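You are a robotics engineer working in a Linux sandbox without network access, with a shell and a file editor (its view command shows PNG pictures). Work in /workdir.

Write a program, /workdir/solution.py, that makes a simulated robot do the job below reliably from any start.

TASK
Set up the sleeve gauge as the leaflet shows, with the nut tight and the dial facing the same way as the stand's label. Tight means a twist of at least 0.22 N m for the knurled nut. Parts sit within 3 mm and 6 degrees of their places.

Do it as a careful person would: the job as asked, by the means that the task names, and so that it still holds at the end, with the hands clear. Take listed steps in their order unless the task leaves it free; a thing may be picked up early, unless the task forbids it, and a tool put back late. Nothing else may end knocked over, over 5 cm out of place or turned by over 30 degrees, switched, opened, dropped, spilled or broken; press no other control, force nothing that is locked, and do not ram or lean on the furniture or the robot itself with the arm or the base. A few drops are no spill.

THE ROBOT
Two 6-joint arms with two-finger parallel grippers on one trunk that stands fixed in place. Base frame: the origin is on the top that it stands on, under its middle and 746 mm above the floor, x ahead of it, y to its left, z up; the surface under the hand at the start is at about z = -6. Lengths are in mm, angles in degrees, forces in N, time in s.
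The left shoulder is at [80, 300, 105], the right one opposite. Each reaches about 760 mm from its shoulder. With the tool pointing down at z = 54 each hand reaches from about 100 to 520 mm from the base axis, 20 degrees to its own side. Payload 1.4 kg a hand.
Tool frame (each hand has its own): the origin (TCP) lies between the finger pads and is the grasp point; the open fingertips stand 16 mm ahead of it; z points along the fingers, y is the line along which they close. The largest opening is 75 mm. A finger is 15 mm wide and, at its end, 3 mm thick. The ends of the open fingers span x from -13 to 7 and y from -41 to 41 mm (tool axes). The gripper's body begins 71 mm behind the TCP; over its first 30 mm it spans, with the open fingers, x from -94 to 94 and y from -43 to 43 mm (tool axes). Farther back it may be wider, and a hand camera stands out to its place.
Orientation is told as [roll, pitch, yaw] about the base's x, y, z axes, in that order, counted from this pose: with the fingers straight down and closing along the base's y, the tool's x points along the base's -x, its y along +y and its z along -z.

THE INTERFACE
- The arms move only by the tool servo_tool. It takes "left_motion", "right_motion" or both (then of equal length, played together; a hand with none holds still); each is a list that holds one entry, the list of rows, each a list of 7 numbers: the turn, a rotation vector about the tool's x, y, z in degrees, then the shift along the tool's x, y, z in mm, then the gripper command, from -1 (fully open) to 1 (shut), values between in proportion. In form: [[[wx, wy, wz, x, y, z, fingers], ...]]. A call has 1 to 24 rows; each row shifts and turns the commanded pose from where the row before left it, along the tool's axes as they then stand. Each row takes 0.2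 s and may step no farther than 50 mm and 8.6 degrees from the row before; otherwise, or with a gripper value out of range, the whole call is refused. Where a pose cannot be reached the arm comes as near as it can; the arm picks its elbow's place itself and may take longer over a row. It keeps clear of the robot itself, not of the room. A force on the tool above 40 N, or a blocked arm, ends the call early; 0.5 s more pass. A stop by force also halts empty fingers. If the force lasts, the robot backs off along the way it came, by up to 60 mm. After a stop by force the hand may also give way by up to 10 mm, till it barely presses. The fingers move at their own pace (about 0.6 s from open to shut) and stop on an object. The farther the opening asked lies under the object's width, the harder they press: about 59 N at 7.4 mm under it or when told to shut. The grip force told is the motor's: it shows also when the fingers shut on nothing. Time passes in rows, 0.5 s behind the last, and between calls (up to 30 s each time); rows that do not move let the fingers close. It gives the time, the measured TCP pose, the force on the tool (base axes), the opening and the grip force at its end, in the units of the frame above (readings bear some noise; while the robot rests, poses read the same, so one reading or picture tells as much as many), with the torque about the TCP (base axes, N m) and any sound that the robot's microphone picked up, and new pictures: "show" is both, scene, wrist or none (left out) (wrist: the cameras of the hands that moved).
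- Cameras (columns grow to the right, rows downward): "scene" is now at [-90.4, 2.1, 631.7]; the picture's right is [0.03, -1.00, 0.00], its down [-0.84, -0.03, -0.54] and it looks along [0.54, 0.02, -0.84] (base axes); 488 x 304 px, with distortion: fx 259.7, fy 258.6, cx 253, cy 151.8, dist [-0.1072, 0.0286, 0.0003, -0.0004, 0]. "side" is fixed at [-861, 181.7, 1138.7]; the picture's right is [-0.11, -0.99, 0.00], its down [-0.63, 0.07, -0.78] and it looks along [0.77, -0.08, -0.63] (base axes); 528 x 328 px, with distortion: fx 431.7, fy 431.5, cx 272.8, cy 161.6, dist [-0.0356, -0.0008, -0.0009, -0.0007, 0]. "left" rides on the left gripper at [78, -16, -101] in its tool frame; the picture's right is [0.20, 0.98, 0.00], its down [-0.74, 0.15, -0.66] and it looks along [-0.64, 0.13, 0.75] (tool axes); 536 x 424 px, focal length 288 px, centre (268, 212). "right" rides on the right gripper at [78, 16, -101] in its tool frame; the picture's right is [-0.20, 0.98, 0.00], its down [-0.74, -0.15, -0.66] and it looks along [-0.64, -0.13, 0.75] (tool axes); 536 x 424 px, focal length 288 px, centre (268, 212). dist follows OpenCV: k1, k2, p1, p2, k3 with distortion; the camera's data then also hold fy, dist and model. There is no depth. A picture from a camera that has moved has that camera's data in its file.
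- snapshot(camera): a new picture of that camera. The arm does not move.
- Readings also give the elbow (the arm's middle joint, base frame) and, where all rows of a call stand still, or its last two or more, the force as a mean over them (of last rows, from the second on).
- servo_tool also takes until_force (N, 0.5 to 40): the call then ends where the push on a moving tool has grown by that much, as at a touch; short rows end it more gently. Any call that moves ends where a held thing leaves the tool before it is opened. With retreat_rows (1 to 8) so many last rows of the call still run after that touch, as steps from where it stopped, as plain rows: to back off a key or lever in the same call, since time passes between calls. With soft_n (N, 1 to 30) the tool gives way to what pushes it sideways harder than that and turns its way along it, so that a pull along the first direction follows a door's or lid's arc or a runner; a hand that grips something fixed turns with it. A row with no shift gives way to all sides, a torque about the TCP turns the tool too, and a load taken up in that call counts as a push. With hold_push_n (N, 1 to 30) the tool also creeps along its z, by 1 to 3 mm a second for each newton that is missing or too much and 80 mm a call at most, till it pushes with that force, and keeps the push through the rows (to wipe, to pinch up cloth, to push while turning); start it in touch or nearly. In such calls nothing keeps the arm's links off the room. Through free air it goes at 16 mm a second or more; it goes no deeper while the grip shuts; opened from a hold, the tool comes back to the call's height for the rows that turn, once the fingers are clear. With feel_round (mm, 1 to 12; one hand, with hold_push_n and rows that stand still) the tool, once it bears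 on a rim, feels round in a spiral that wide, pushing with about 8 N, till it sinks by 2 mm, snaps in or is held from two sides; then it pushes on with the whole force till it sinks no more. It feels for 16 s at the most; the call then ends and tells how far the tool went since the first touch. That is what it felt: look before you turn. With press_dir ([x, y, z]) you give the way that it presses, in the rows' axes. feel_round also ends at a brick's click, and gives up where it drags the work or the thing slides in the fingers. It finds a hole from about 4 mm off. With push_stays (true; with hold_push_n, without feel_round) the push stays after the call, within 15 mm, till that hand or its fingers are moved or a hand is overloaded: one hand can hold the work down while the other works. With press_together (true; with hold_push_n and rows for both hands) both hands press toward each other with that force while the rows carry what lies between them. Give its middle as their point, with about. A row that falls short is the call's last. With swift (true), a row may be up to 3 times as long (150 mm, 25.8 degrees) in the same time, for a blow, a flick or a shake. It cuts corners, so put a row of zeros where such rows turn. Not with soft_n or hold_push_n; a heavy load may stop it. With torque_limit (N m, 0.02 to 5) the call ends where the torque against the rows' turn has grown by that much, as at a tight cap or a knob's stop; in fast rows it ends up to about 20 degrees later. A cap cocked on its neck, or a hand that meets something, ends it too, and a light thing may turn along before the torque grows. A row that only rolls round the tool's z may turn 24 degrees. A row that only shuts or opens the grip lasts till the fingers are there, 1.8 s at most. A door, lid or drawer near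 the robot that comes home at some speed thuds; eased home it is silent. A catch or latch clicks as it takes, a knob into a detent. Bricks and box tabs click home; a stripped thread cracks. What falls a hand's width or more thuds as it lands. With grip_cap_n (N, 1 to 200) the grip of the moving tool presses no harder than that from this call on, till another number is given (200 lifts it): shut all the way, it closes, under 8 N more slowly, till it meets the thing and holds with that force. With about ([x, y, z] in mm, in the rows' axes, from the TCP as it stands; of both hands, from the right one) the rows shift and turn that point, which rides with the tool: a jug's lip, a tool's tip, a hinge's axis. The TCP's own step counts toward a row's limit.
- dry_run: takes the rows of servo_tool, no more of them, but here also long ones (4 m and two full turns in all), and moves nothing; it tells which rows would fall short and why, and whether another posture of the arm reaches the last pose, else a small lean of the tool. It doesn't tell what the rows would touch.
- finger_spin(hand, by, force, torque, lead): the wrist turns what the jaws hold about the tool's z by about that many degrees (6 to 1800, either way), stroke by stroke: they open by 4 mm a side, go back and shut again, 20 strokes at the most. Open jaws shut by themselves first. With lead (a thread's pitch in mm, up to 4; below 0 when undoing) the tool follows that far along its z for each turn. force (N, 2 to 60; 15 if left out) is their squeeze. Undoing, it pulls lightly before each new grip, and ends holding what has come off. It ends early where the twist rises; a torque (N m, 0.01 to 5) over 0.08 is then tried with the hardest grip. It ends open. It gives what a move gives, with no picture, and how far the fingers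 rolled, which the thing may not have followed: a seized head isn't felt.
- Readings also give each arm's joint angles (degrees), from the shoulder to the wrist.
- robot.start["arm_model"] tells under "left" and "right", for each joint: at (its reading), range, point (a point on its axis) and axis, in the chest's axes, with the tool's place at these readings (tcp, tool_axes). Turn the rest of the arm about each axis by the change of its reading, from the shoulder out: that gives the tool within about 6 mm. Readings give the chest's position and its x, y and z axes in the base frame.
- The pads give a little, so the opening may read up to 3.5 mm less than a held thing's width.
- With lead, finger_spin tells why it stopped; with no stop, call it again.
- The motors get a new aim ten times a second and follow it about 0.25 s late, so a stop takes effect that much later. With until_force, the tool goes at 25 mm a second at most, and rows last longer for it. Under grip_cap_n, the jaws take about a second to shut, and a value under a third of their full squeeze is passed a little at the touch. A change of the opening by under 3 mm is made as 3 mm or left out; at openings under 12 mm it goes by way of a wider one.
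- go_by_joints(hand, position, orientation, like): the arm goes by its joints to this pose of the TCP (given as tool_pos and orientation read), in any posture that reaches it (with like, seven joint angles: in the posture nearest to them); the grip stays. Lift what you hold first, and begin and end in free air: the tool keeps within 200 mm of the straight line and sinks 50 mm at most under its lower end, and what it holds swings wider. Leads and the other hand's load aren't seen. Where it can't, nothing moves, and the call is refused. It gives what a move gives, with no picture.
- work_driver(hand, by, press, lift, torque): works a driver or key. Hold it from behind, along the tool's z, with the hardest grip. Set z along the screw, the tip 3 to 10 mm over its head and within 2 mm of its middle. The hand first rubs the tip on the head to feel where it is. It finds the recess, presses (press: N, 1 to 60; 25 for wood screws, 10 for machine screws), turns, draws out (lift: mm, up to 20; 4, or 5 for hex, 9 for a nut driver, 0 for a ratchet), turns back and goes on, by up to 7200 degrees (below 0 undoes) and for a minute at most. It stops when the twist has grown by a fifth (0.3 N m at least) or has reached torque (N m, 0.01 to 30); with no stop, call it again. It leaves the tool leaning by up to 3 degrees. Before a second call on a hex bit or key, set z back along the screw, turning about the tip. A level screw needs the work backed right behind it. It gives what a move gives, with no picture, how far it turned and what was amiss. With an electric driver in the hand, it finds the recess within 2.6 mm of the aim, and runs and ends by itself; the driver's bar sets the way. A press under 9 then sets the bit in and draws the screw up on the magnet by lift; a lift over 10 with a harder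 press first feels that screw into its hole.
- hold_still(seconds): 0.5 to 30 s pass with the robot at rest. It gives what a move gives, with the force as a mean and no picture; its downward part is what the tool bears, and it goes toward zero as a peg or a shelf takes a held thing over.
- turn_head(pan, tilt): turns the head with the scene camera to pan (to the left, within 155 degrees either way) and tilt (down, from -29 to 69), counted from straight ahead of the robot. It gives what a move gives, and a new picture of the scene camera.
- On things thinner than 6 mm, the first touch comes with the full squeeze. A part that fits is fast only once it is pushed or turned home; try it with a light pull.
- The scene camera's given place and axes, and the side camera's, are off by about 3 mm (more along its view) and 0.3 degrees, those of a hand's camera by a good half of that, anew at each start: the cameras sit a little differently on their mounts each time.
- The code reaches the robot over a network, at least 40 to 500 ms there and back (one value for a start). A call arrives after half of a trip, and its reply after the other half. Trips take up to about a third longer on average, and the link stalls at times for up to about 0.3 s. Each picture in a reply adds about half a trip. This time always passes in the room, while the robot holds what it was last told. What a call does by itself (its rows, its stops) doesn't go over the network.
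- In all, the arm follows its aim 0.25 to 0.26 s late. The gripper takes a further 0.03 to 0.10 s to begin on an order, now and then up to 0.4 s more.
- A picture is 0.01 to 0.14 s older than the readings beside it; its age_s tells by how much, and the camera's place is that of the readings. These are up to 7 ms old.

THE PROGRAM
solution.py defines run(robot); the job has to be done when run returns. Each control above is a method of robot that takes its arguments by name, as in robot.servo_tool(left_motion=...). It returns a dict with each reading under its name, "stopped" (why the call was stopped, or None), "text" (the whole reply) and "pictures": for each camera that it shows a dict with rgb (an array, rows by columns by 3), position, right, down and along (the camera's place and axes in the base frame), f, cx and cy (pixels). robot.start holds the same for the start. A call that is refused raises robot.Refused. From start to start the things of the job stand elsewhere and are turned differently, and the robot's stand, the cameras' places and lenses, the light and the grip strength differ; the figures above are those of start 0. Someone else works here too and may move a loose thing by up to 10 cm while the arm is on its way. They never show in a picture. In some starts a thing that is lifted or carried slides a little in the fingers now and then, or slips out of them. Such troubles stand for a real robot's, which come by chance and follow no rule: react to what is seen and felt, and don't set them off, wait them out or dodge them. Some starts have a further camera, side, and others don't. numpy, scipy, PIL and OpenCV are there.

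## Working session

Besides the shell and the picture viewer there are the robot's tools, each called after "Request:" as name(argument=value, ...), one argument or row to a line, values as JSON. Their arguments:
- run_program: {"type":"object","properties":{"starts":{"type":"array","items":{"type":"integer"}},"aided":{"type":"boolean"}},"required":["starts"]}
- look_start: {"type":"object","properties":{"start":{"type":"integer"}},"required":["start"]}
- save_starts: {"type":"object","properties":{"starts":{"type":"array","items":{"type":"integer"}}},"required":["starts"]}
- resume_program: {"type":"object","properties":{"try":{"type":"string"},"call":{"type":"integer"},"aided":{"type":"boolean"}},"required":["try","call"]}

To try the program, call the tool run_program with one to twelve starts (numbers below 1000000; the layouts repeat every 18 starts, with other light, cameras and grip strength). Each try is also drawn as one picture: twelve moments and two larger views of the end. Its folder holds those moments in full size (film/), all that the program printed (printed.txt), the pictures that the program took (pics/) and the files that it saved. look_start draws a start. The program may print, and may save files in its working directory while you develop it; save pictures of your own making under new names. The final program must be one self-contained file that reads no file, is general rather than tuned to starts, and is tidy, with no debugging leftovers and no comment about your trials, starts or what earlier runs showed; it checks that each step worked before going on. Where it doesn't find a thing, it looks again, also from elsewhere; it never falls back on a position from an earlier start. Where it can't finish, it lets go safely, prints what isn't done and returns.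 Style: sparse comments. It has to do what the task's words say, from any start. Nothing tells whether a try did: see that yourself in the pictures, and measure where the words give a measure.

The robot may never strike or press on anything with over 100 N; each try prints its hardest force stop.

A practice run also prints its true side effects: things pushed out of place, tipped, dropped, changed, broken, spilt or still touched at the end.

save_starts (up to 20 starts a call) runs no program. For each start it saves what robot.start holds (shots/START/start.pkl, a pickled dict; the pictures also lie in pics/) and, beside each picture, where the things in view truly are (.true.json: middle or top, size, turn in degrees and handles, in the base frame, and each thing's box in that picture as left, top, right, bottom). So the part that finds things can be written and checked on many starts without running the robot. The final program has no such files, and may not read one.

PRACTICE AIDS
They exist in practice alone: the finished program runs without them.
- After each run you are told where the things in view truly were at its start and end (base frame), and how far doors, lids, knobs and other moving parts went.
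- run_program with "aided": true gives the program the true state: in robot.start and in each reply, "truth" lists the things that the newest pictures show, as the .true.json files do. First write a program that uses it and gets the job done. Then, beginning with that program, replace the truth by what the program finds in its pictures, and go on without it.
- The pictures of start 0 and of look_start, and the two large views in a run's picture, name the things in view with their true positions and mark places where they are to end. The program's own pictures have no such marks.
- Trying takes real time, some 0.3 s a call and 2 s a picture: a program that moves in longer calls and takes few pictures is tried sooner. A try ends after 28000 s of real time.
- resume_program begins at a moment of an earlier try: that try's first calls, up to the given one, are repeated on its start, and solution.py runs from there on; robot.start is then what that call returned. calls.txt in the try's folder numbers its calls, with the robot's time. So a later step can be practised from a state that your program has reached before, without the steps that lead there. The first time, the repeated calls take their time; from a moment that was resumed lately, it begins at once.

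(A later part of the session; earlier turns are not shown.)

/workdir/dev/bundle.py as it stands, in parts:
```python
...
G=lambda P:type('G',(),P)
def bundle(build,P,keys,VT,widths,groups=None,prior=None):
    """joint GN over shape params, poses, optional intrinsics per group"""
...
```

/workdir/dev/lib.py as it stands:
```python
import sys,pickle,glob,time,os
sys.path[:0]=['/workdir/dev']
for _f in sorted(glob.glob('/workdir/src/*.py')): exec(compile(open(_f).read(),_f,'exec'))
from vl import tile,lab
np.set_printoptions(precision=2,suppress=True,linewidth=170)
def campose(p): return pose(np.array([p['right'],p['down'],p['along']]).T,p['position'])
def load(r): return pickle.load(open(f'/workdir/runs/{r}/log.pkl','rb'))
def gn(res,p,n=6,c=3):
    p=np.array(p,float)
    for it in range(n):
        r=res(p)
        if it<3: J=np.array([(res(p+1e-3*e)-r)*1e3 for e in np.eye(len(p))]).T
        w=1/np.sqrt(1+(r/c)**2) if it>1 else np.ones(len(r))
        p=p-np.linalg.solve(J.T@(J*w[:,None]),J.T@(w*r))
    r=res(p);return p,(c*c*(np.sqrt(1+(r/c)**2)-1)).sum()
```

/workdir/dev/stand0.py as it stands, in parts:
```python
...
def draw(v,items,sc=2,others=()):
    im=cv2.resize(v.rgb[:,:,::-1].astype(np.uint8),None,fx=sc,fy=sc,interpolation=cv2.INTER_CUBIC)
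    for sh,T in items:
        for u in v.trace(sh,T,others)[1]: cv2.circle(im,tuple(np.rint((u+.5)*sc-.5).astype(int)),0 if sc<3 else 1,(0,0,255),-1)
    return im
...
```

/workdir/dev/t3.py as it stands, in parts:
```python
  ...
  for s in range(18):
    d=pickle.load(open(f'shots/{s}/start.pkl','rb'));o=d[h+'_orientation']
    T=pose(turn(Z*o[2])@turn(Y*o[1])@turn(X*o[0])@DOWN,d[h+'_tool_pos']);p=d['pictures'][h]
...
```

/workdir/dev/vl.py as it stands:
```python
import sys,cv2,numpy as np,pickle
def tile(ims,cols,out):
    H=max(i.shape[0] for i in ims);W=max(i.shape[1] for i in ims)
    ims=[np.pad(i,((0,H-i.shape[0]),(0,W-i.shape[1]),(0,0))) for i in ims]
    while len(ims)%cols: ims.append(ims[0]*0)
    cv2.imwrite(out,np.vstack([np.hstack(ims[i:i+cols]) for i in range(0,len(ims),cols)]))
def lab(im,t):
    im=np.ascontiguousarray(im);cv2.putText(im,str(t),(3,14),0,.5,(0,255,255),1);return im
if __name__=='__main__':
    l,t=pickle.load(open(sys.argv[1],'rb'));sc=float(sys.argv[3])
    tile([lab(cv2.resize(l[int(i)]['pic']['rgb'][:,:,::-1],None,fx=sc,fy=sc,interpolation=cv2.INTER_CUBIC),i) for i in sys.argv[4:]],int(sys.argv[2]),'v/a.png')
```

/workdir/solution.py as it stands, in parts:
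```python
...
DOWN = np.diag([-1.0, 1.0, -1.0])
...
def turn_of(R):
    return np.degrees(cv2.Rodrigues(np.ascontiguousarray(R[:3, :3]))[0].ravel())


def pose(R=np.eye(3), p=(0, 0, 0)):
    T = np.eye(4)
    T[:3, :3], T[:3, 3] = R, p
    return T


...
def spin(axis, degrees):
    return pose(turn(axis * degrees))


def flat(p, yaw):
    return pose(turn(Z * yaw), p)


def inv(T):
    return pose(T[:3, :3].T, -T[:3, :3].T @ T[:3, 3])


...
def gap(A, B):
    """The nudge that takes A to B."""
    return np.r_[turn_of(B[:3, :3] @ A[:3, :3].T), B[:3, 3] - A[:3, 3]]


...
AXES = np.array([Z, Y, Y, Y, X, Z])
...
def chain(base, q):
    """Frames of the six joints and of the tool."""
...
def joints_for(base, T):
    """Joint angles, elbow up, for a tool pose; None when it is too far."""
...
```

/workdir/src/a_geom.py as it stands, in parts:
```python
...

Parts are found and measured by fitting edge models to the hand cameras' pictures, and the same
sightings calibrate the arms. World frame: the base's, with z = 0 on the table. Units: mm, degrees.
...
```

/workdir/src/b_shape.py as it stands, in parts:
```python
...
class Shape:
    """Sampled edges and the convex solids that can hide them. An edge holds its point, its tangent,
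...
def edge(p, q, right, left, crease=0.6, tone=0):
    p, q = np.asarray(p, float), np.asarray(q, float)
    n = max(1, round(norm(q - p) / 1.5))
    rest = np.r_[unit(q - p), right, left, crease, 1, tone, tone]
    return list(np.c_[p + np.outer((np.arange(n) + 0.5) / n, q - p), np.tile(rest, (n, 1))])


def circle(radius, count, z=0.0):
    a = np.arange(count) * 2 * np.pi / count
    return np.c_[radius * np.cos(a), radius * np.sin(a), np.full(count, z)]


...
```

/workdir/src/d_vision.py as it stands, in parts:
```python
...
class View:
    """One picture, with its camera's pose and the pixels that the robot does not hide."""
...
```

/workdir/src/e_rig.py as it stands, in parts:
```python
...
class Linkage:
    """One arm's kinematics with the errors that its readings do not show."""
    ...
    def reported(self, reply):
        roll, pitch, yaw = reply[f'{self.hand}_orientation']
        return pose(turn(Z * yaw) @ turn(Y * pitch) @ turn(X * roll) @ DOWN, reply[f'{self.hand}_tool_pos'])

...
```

View /workdir/v/a.png

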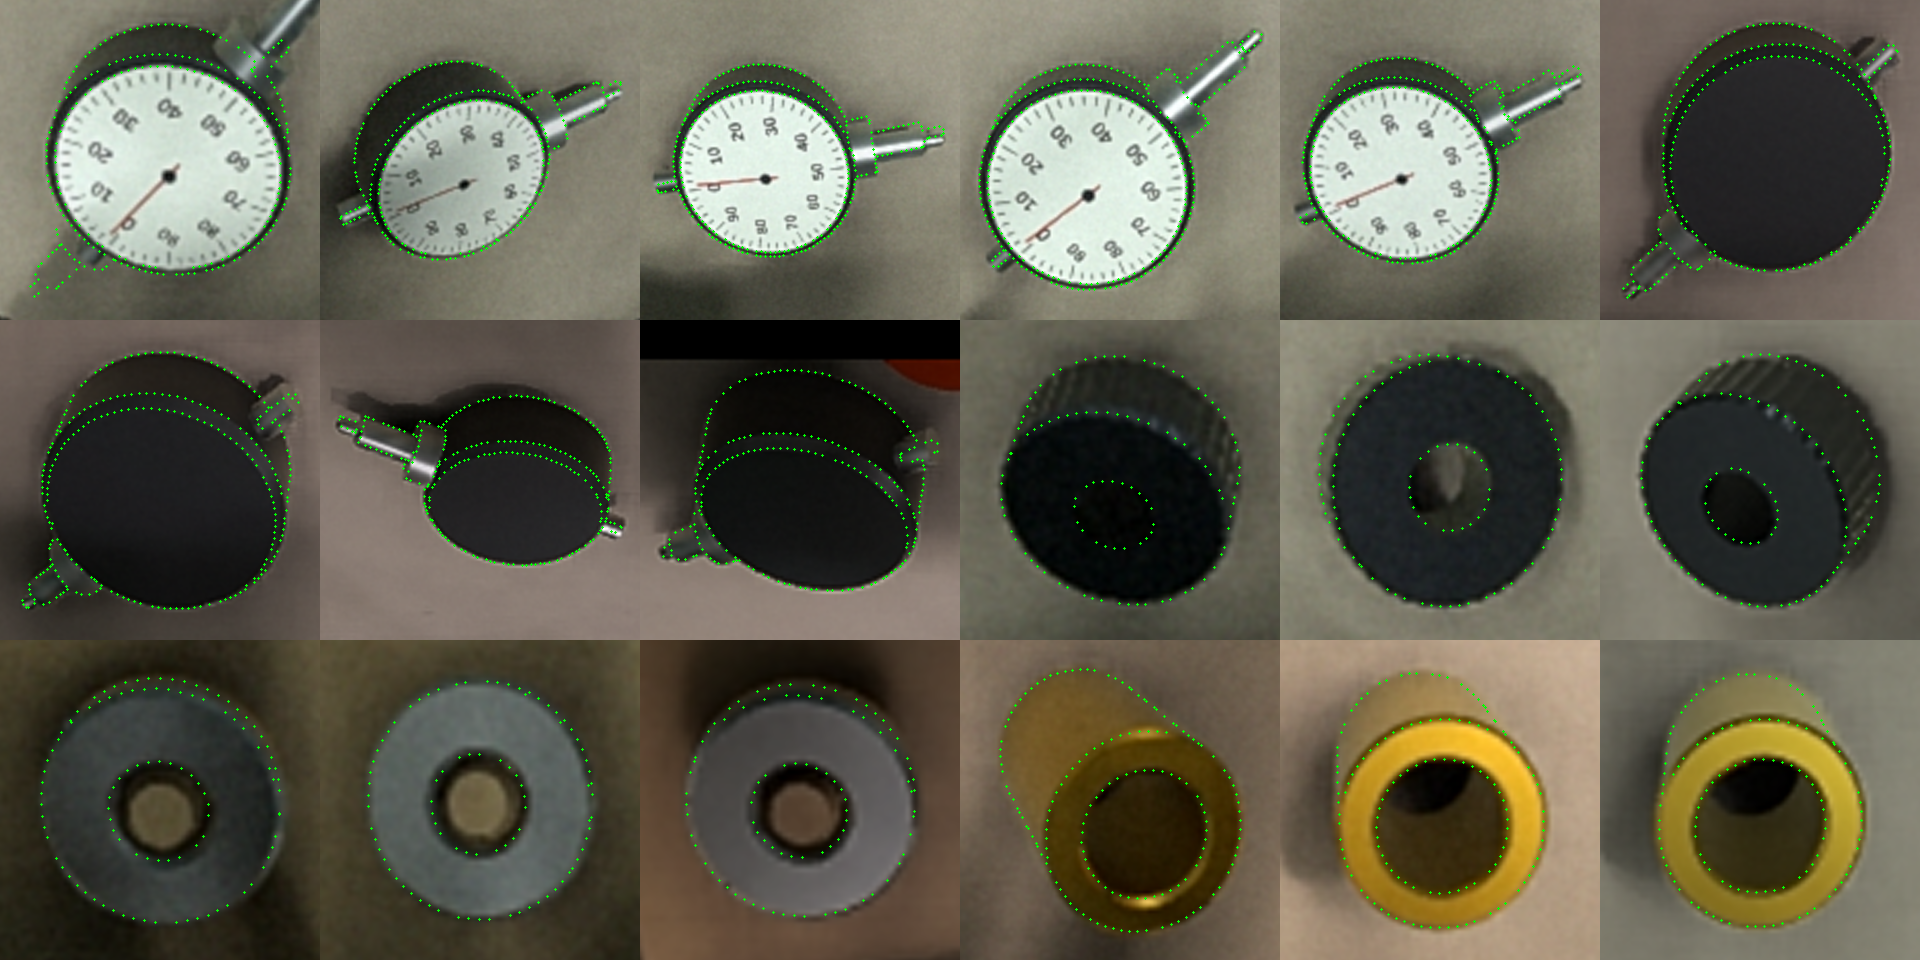

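```bash
cd /workdir && cat > dev/f1.py <<'E'
from bundle import *
def fing(g):
    E=[];w=37.5
    inner=[(g.x0,w+g.i0,16),(g.x1,w+g.i0+.3,9),(g.x2,w+g.i0+1.2,-12),(g.x3,w+g.i0+2.2,-33)]
    outer=[(g.x0,w+g.i0,16),(g.f0,w+g.t0,16),(7,w+g.t1,2),(7,w+g.t2,-11),(7,w+g.t3,-30)]
    line=np.array(inner[::-1]+outer[1:])
    for s in(1,-1):
        P=(line*[1,s,1])[::s]
        for p,q in zip(P,P[1:]): E+=edge(p,q,-Z,Z,0,-1)
    return Shape(E,[])
P=dict(x0=-4,x1=-14,x2=-31,x3=-48,i0=0,f0=7,t0=1.5,t1=4,t2=6.5,t3=14)
VT=[];T0=[]
for s in range(18):
    s0=pickle.load(open(f'shots/{s}/start.pkl','rb'))
    for h in('left','right'):
        a=Linkage(h,s0);v=View(s0['pictures'][h]);v.T=a.mount;VT.append((v,np.eye(4)))
sh=fing(G(P))
for flip in(1,-1):
    sh.edges[:,14:]*=flip;print(np.mean([Fit([v],sh,T,[.15,.15,.15,2,2,2],reach=12).score for v,T in VT]))
sh=fing(G(P));VT=[(v,Fit([v],sh,T,[.15,.15,.15,2,2,2],reach=12).T) for v,T in VT]
sc=bundle(fing,P,[k for k in P if k not in('i0',)],VT,[2,1.5,1.5,1.2,1,1,.8,.8],prior=[.15,.15,.15,2,2,2]);sh=fing(G(P))
D=np.array([gap(np.eye(4),T) for v,T in VT]);print(D[::2].mean(0),D[1::2].mean(0),D.std(0),np.array(sc))
tile([draw(v,[(sh,T)],1.7)[150:] for v,T in VT[:4]],2,'v/a.png')
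E
export OMP_NUM_THREADS=1; python dev/f1.py
```

```text
0.7537531642284697
0.13421662803856638
{'x0': -2.61, 'x1': -11.73, 'x2': -30.15, 'x3': -47.57, 'f0': 9.13, 't0': 0.61, 't1': 5.15, 't2': 7.37, 't3': 15.25} score 0.777 0.63
[-0.12  0.08 -0.06 -1.13  0.19  0.7 ] [ 0.02  0.09  0.06 -0.28  0.44 -0.01] [0.13 0.05 0.09 1.52 0.98 1.39] [0.82 0.8  0.81 0.81 0.78 0.76 0.78 0.65 0.76 0.8  0.82 0.66 0.82 0.8  0.77 0.8  0.79 0.8  0.84 0.81 0.82 0.77 0.77 0.63 0.81 0.7  0.83 0.74 0.83 0.76 0.75 0.76 0.76
 0.77 0.8  0.79]
```

View /workdir/v/a.png

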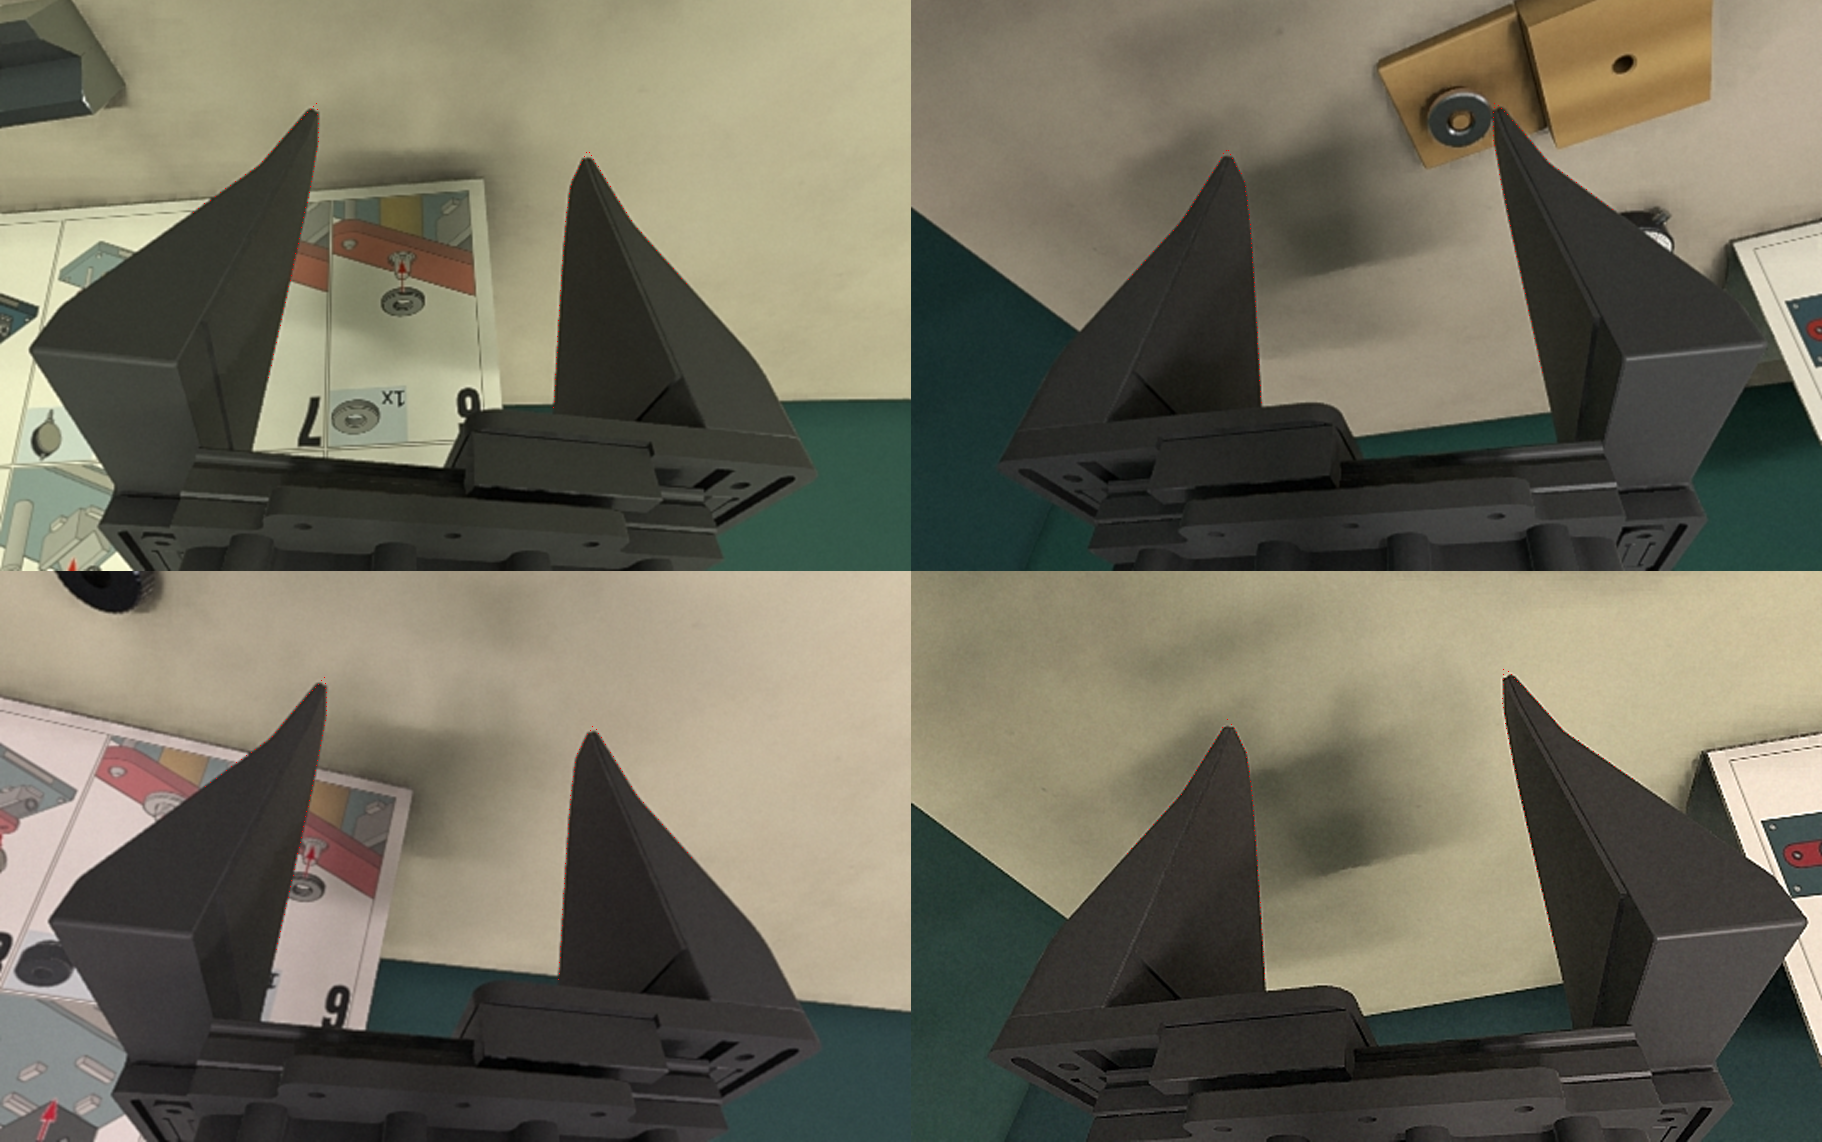

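```bash
cd /workdir
cat > dev/x_pulse.py <<'E'
import pickle
def run(robot):
    rng=np.random.default_rng(0);log=[];h='right'
    a=Linkage(h,robot.start);st=dict(cmd=a.reported(robot.start))
    def play(qs):
        rows=[]
        for T in chain(a.base,np.array(qs))[-1]:
            D=inv(st['cmd'])@T;st['cmd']=T;rows.append([*map(float,turn_of(D)),*map(float,D[:3,3]),-1])
        r=robot.servo_tool(right_motion=[rows]);st['r']=r
        if r['stopped']: print(r['stopped'])
        return joints_for(a.base,a.reported(r))
    q=joints_for(a.base,st['cmd']);q0=joints_for(a.base,flat([400,-450,130],-60)@pose(DOWN)@spin(Y,-10))
    q=play(np.linspace(q,q0,14))
    for mode in range(4):
        for i in range(60):
            d=rng.uniform(0,1,6)*[1,1.8,1.8,1.5,1.5,1.2]*np.sign(q0-q+rng.normal(size=6))
            qs=[[q+d],[q+d*k/4 for k in(1,2,3,4)],[q+d*k for k in(.5,1,1,.3)],[q+d*k for k in(1,.3)]][mode]
            q2=play(qs);log.append((mode,d,q2-q,q2,st['r']['right_force'],st['r']['right_moment'],qs[-1]));q=q2
            if mode<2: q=play([q]);log.append((9,d,q-q2,q,st['r']['right_force'],st['r']['right_moment'],q2))
    r=st['r'];print(r['text'])
    r2=robot.go_by_joints(hand=h,position=r['right_tool_pos'],orientation=r['right_orientation'],like=r['right_joint angles']);print(r2['text'])
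    pickle.dump(log,open('log.pkl','wb'))
E
cat src/*.py dev/x_pulse.py > solution.py
```

```text
(no output)
```

Request:
run_program(
  starts=[1,2],
  aided=true,
)

```text
start 1: the program ran to its end; ended at 430 s after 362 calls; force stops 0; side effects: none; picture: runs/009_start1/film.png
truly, at the start (base frame, mm): vee block middle [151.0, -7.0, 6.0], turned 123.0 degrees; test sleeve middle [260.0, 383.0, 20.0], turned -95.0 degrees; brass spacer middle [280.0, 213.0, 19.0], turned -66.0 degrees; gauge arm middle [144.0, -155.0, -3.0], turned 109.0 degrees; thick washer middle [355.0, -251.0, 16.0], turned -95.0 degrees; dial gauge middle [426.0, 20.0, 0.0], turned 89.0 degrees; knurled nut middle [432.0, 141.0, 0.0], turned 36.0 degrees; dial holder middle [358.0, -211.0, 6.0], turned -95.0 degrees; sleeve rest middle [260.0, 383.0, 2.0], turned -95.0 degrees; leaflet middle [622.0, 92.0, 124.0], turned -89.0 degrees
truly, at the end (base frame, mm): vee block middle [151.0, -7.0, 6.0], turned 123.0 degrees; test sleeve middle [260.0, 383.0, 20.0], turned -95.0 degrees; brass spacer middle [280.0, 213.0, 19.0], turned -66.0 degrees; gauge arm middle [144.0, -155.0, -3.0], turned 109.0 degrees; thick washer middle [355.0, -251.0, 16.0], turned -95.0 degrees; dial gauge middle [426.0, 20.0, 0.0], turned 89.0 degrees; knurled nut middle [432.0, 141.0, 0.0], turned 36.0 degrees; sleeve rest middle [260.0, 383.0, 2.0], turned -95.0 degrees; dial holder middle [358.0, -211.0, 6.0], turned -95.0 degrees; leaflet middle [622.0, 92.0, 124.0], turned -89.0 degrees
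clock: 429.4
left_tool_pos: [397.0, 294.5, 115.2]
left_orientation: [-0.7, 0.7, 0.0]
left_force: [-0.6, -0.6, 0.4]
left_moment: [0.03, -0.02, -0.01]
left_gripper_width: 75.0
left_gripper_force: 0.1
left_joint angles: [0.5, 25.1, 0.0, 76.2, 79.4, 89.3, 0.5]
left_elbow: [191.8, 299.1, 344.0]
right_tool_pos: [398.4, -449.3, 130.2]
right_orientation: [0.0, -7.9, -59.8]
right_force: [1.3, -0.2, 0.2]
right_moment: [-0.03, 0.03, 0.02]
right_gripper_width: 75.0
right_gripper_force: 0.1
right_joint angles: [-25.6, 24.2, 0.0, 73.1, 76.2, 94.4, 33.9]
right_elbow: [175.0, -355.0, 346.0]
right joints allow a turn about the tool's z of: [80.0, -160.0]
chest position: [-0.1, 0.0, 105.1]
chest axes: [[1.0, 0.0, 0.0], [0.0, 1.0, 0.0], [0.0, 0.0, 1.0]]
head pan, tilt: [-1.1, 63.1]
clock: 430.4
left_tool_pos: [397.0, 294.5, 115.2]
left_orientation: [-0.7, 0.7, 0.0]
left_force: [-0.7, -0.9, -1.0]
left_moment: [0.02, -0.01, -0.01]
left_gripper_width: 75.0
left_gripper_force: 0.1
left_joint angles: [0.5, 25.1, 0.0, 76.2, 79.4, 89.3, 0.5]
left_elbow: [191.8, 299.1, 344.0]
right_tool_pos: [398.4, -449.4, 130.1]
right_orientation: [-0.1, -7.9, -59.7]
right_force: [-0.7, -0.5, -0.3]
right_moment: [0.0, -0.01, -0.04]
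right_gripper_width: 75.0
right_gripper_force: 0.1
right_joint angles: [-25.6, 24.2, 0.0, 73.1, 76.2, 94.5, 33.9]
right_elbow: [176.0, -355.0, 346.0]
chest position: [-0.1, 0.0, 105.1]
chest axes: [[1.0, 0.0, 0.0], [0.0, 1.0, 0.0], [0.0, 0.0, 1.0]]
head pan, tilt: [-1.1, 63.1]

start 2: the program ran to its end; ended at 422 s after 362 calls; force stops 0; side effects: none; picture: runs/009_start2/film.png
truly, at the start (base frame, mm): vee block middle [275.0, 216.0, 11.0], turned 164.0 degrees; test sleeve middle [373.0, 306.0, 25.0], turned -113.0 degrees; brass spacer middle [188.0, 154.0, 24.0], turned 86.0 degrees; gauge arm middle [259.0, -311.0, 2.0], turned -35.0 degrees; thick washer middle [446.0, -147.0, 21.0], turned -55.0 degrees; dial gauge middle [109.0, 84.0, 5.0], turned 123.0 degrees; knurled nut middle [392.0, 120.0, 5.0], turned 49.0 degrees; sleeve rest middle [373.0, 306.0, 7.0], turned -113.0 degrees; dial holder middle [423.0, -114.0, 11.0], turned -55.0 degrees; leaflet middle [642.0, 121.0, 129.0], turned -73.0 degrees
truly, at the end (base frame, mm): vee block middle [275.0, 216.0, 11.0], turned 164.0 degrees; test sleeve middle [373.0, 306.0, 25.0], turned -113.0 degrees; brass spacer middle [188.0, 154.0, 24.0], turned 86.0 degrees; gauge arm middle [259.0, -311.0, 2.0], turned -35.0 degrees; thick washer middle [446.0, -147.0, 21.0], turned -55.0 degrees; dial gauge middle [109.0, 84.0, 5.0], turned 123.0 degrees; knurled nut middle [392.0, 120.0, 5.0], turned 49.0 degrees; sleeve rest middle [373.0, 306.0, 7.0], turned -113.0 degrees; leaflet middle [642.0, 121.0, 129.0], turned -73.0 degrees; dial holder middle [423.0, -114.0, 11.0], turned -55.0 degrees
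clock: 421.3
left_tool_pos: [397.1, 294.1, 116.5]
left_orientation: [-0.6, 0.6, 0.0]
left_force: [-0.4, -0.5, 0.5]
left_moment: [0.0, 0.03, -0.02]
left_gripper_width: 74.9
left_gripper_force: 0.2
left_joint angles: [0.6, 25.0, 0.0, 76.0, 79.5, 89.4, 0.6]
left_elbow: [191.9, 299.2, 344.1]
right_tool_pos: [397.7, -451.7, 125.8]
right_orientation: [-1.0, -9.1, -60.0]
right_force: [0.4, -0.5, 1.0]
right_moment: [-0.03, 0.01, 0.01]
right_gripper_width: 74.9
right_gripper_force: 0.1
right_joint angles: [-25.4, 23.6, 0.0, 74.9, 74.6, 95.9, 34.3]
right_elbow: [172.8, -354.0, 347.1]
right joints allow a turn about the tool's z of: [80.0, -160.0]
chest position: [-0.0, 0.1, 105.1]
chest axes: [[1.0, 0.0, 0.0], [0.0, 1.0, 0.0], [0.0, 0.0, 1.0]]
head pan, tilt: [-1.5, 61.8]
clock: 422.2
left_tool_pos: [397.1, 294.1, 116.5]
left_orientation: [-0.6, 0.6, 0.0]
left_force: [-0.2, 0.1, -0.9]
left_moment: [0.01, 0.0, 0.01]
left_gripper_width: 74.9
left_gripper_force: 0.1
left_joint angles: [0.6, 25.0, 0.0, 76.0, 79.5, 89.4, 0.6]
left_elbow: [191.9, 299.2, 344.1]
right_tool_pos: [397.6, -451.7, 125.8]
right_orientation: [-1.0, -9.1, -60.0]
right_force: [0.1, -0.9, 0.6]
right_moment: [0.01, -0.01, 0.01]
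right_gripper_width: 74.9
right_gripper_force: 0.1
right_joint angles: [-25.3, 23.6, 0.0, 74.9, 74.6, 96.0, 34.3]
right_elbow: [174.0, -354.1, 347.0]
chest position: [-0.0, 0.1, 105.1]
chest axes: [[1.0, 0.0, 0.0], [0.0, 1.0, 0.0], [0.0, 0.0, 1.0]]
head pan, tilt: [-1.5, 61.8]
```

```bash
cd /workdir && cat > dev/t10.py <<'E'
from lib import *
ims=[]
for r in('009_start1','009_start2'):
    l=load(r)
    base=pose(p=(60,-300,105));tq=[];lag=[]
    for m,d,mv,q,F,M,aim in l:
        fr=chain(base,q);p=fr[-1][:3,3];tq.append([(f[:3,:3]@a)@(np.array(M)+np.cross(p-f[:3,3],F)/1000) for f,a in zip(fr,AXES)]);lag.append(aim-q)
    tq,lag=np.array(tq),np.array(lag);print('Nm/deg',np.array([np.polyfit(lag[:,j],tq[:,j],1)[0] for j in range(6)]))
    print('relax',np.array([mv*np.sign(d) for m,d,mv,*_ in l if m==9]).mean(0),np.array([mv*np.sign(d) for m,d,mv,*_ in l if m==9]).std(0))
    for j in range(6):
        im=np.full((450,600,3),255,np.uint8)
        for k in np.arange(-2,2.1,.5): cv2.line(im,(int(300+k*160),0),(int(300+k*160),450),(220,)*3);cv2.line(im,(0,int(225+k*160)),(600,int(225+k*160)),(220,)*3)
        for m,d,mv,*_ in l:
            if m<9: cv2.circle(im,(int(300+d[j]*160),int(225-mv[j]*160)),3,[(0,0,255),(0,160,0),(255,0,0),(0,0,0)][m],-1)
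        ims.append(im)
tile(ims,3,'v/a.png')
E
python dev/t10.py
```

```text
Nm/deg [-0.11 -0.05 -0.57 -0.18 -0.06 -0.06]
relax [-0.06 -0.02 -0.01 -0.01 -0.08 -0.04] [0.07 0.07 0.08 0.08 0.07 0.06]
Nm/deg [-0.2  -0.04 -0.55 -0.16 -0.03 -0.05]
relax [-0.06 -0.04 -0.01 -0.02 -0.07 -0.03] [0.07 0.07 0.09 0.09 0.06 0.06]
```

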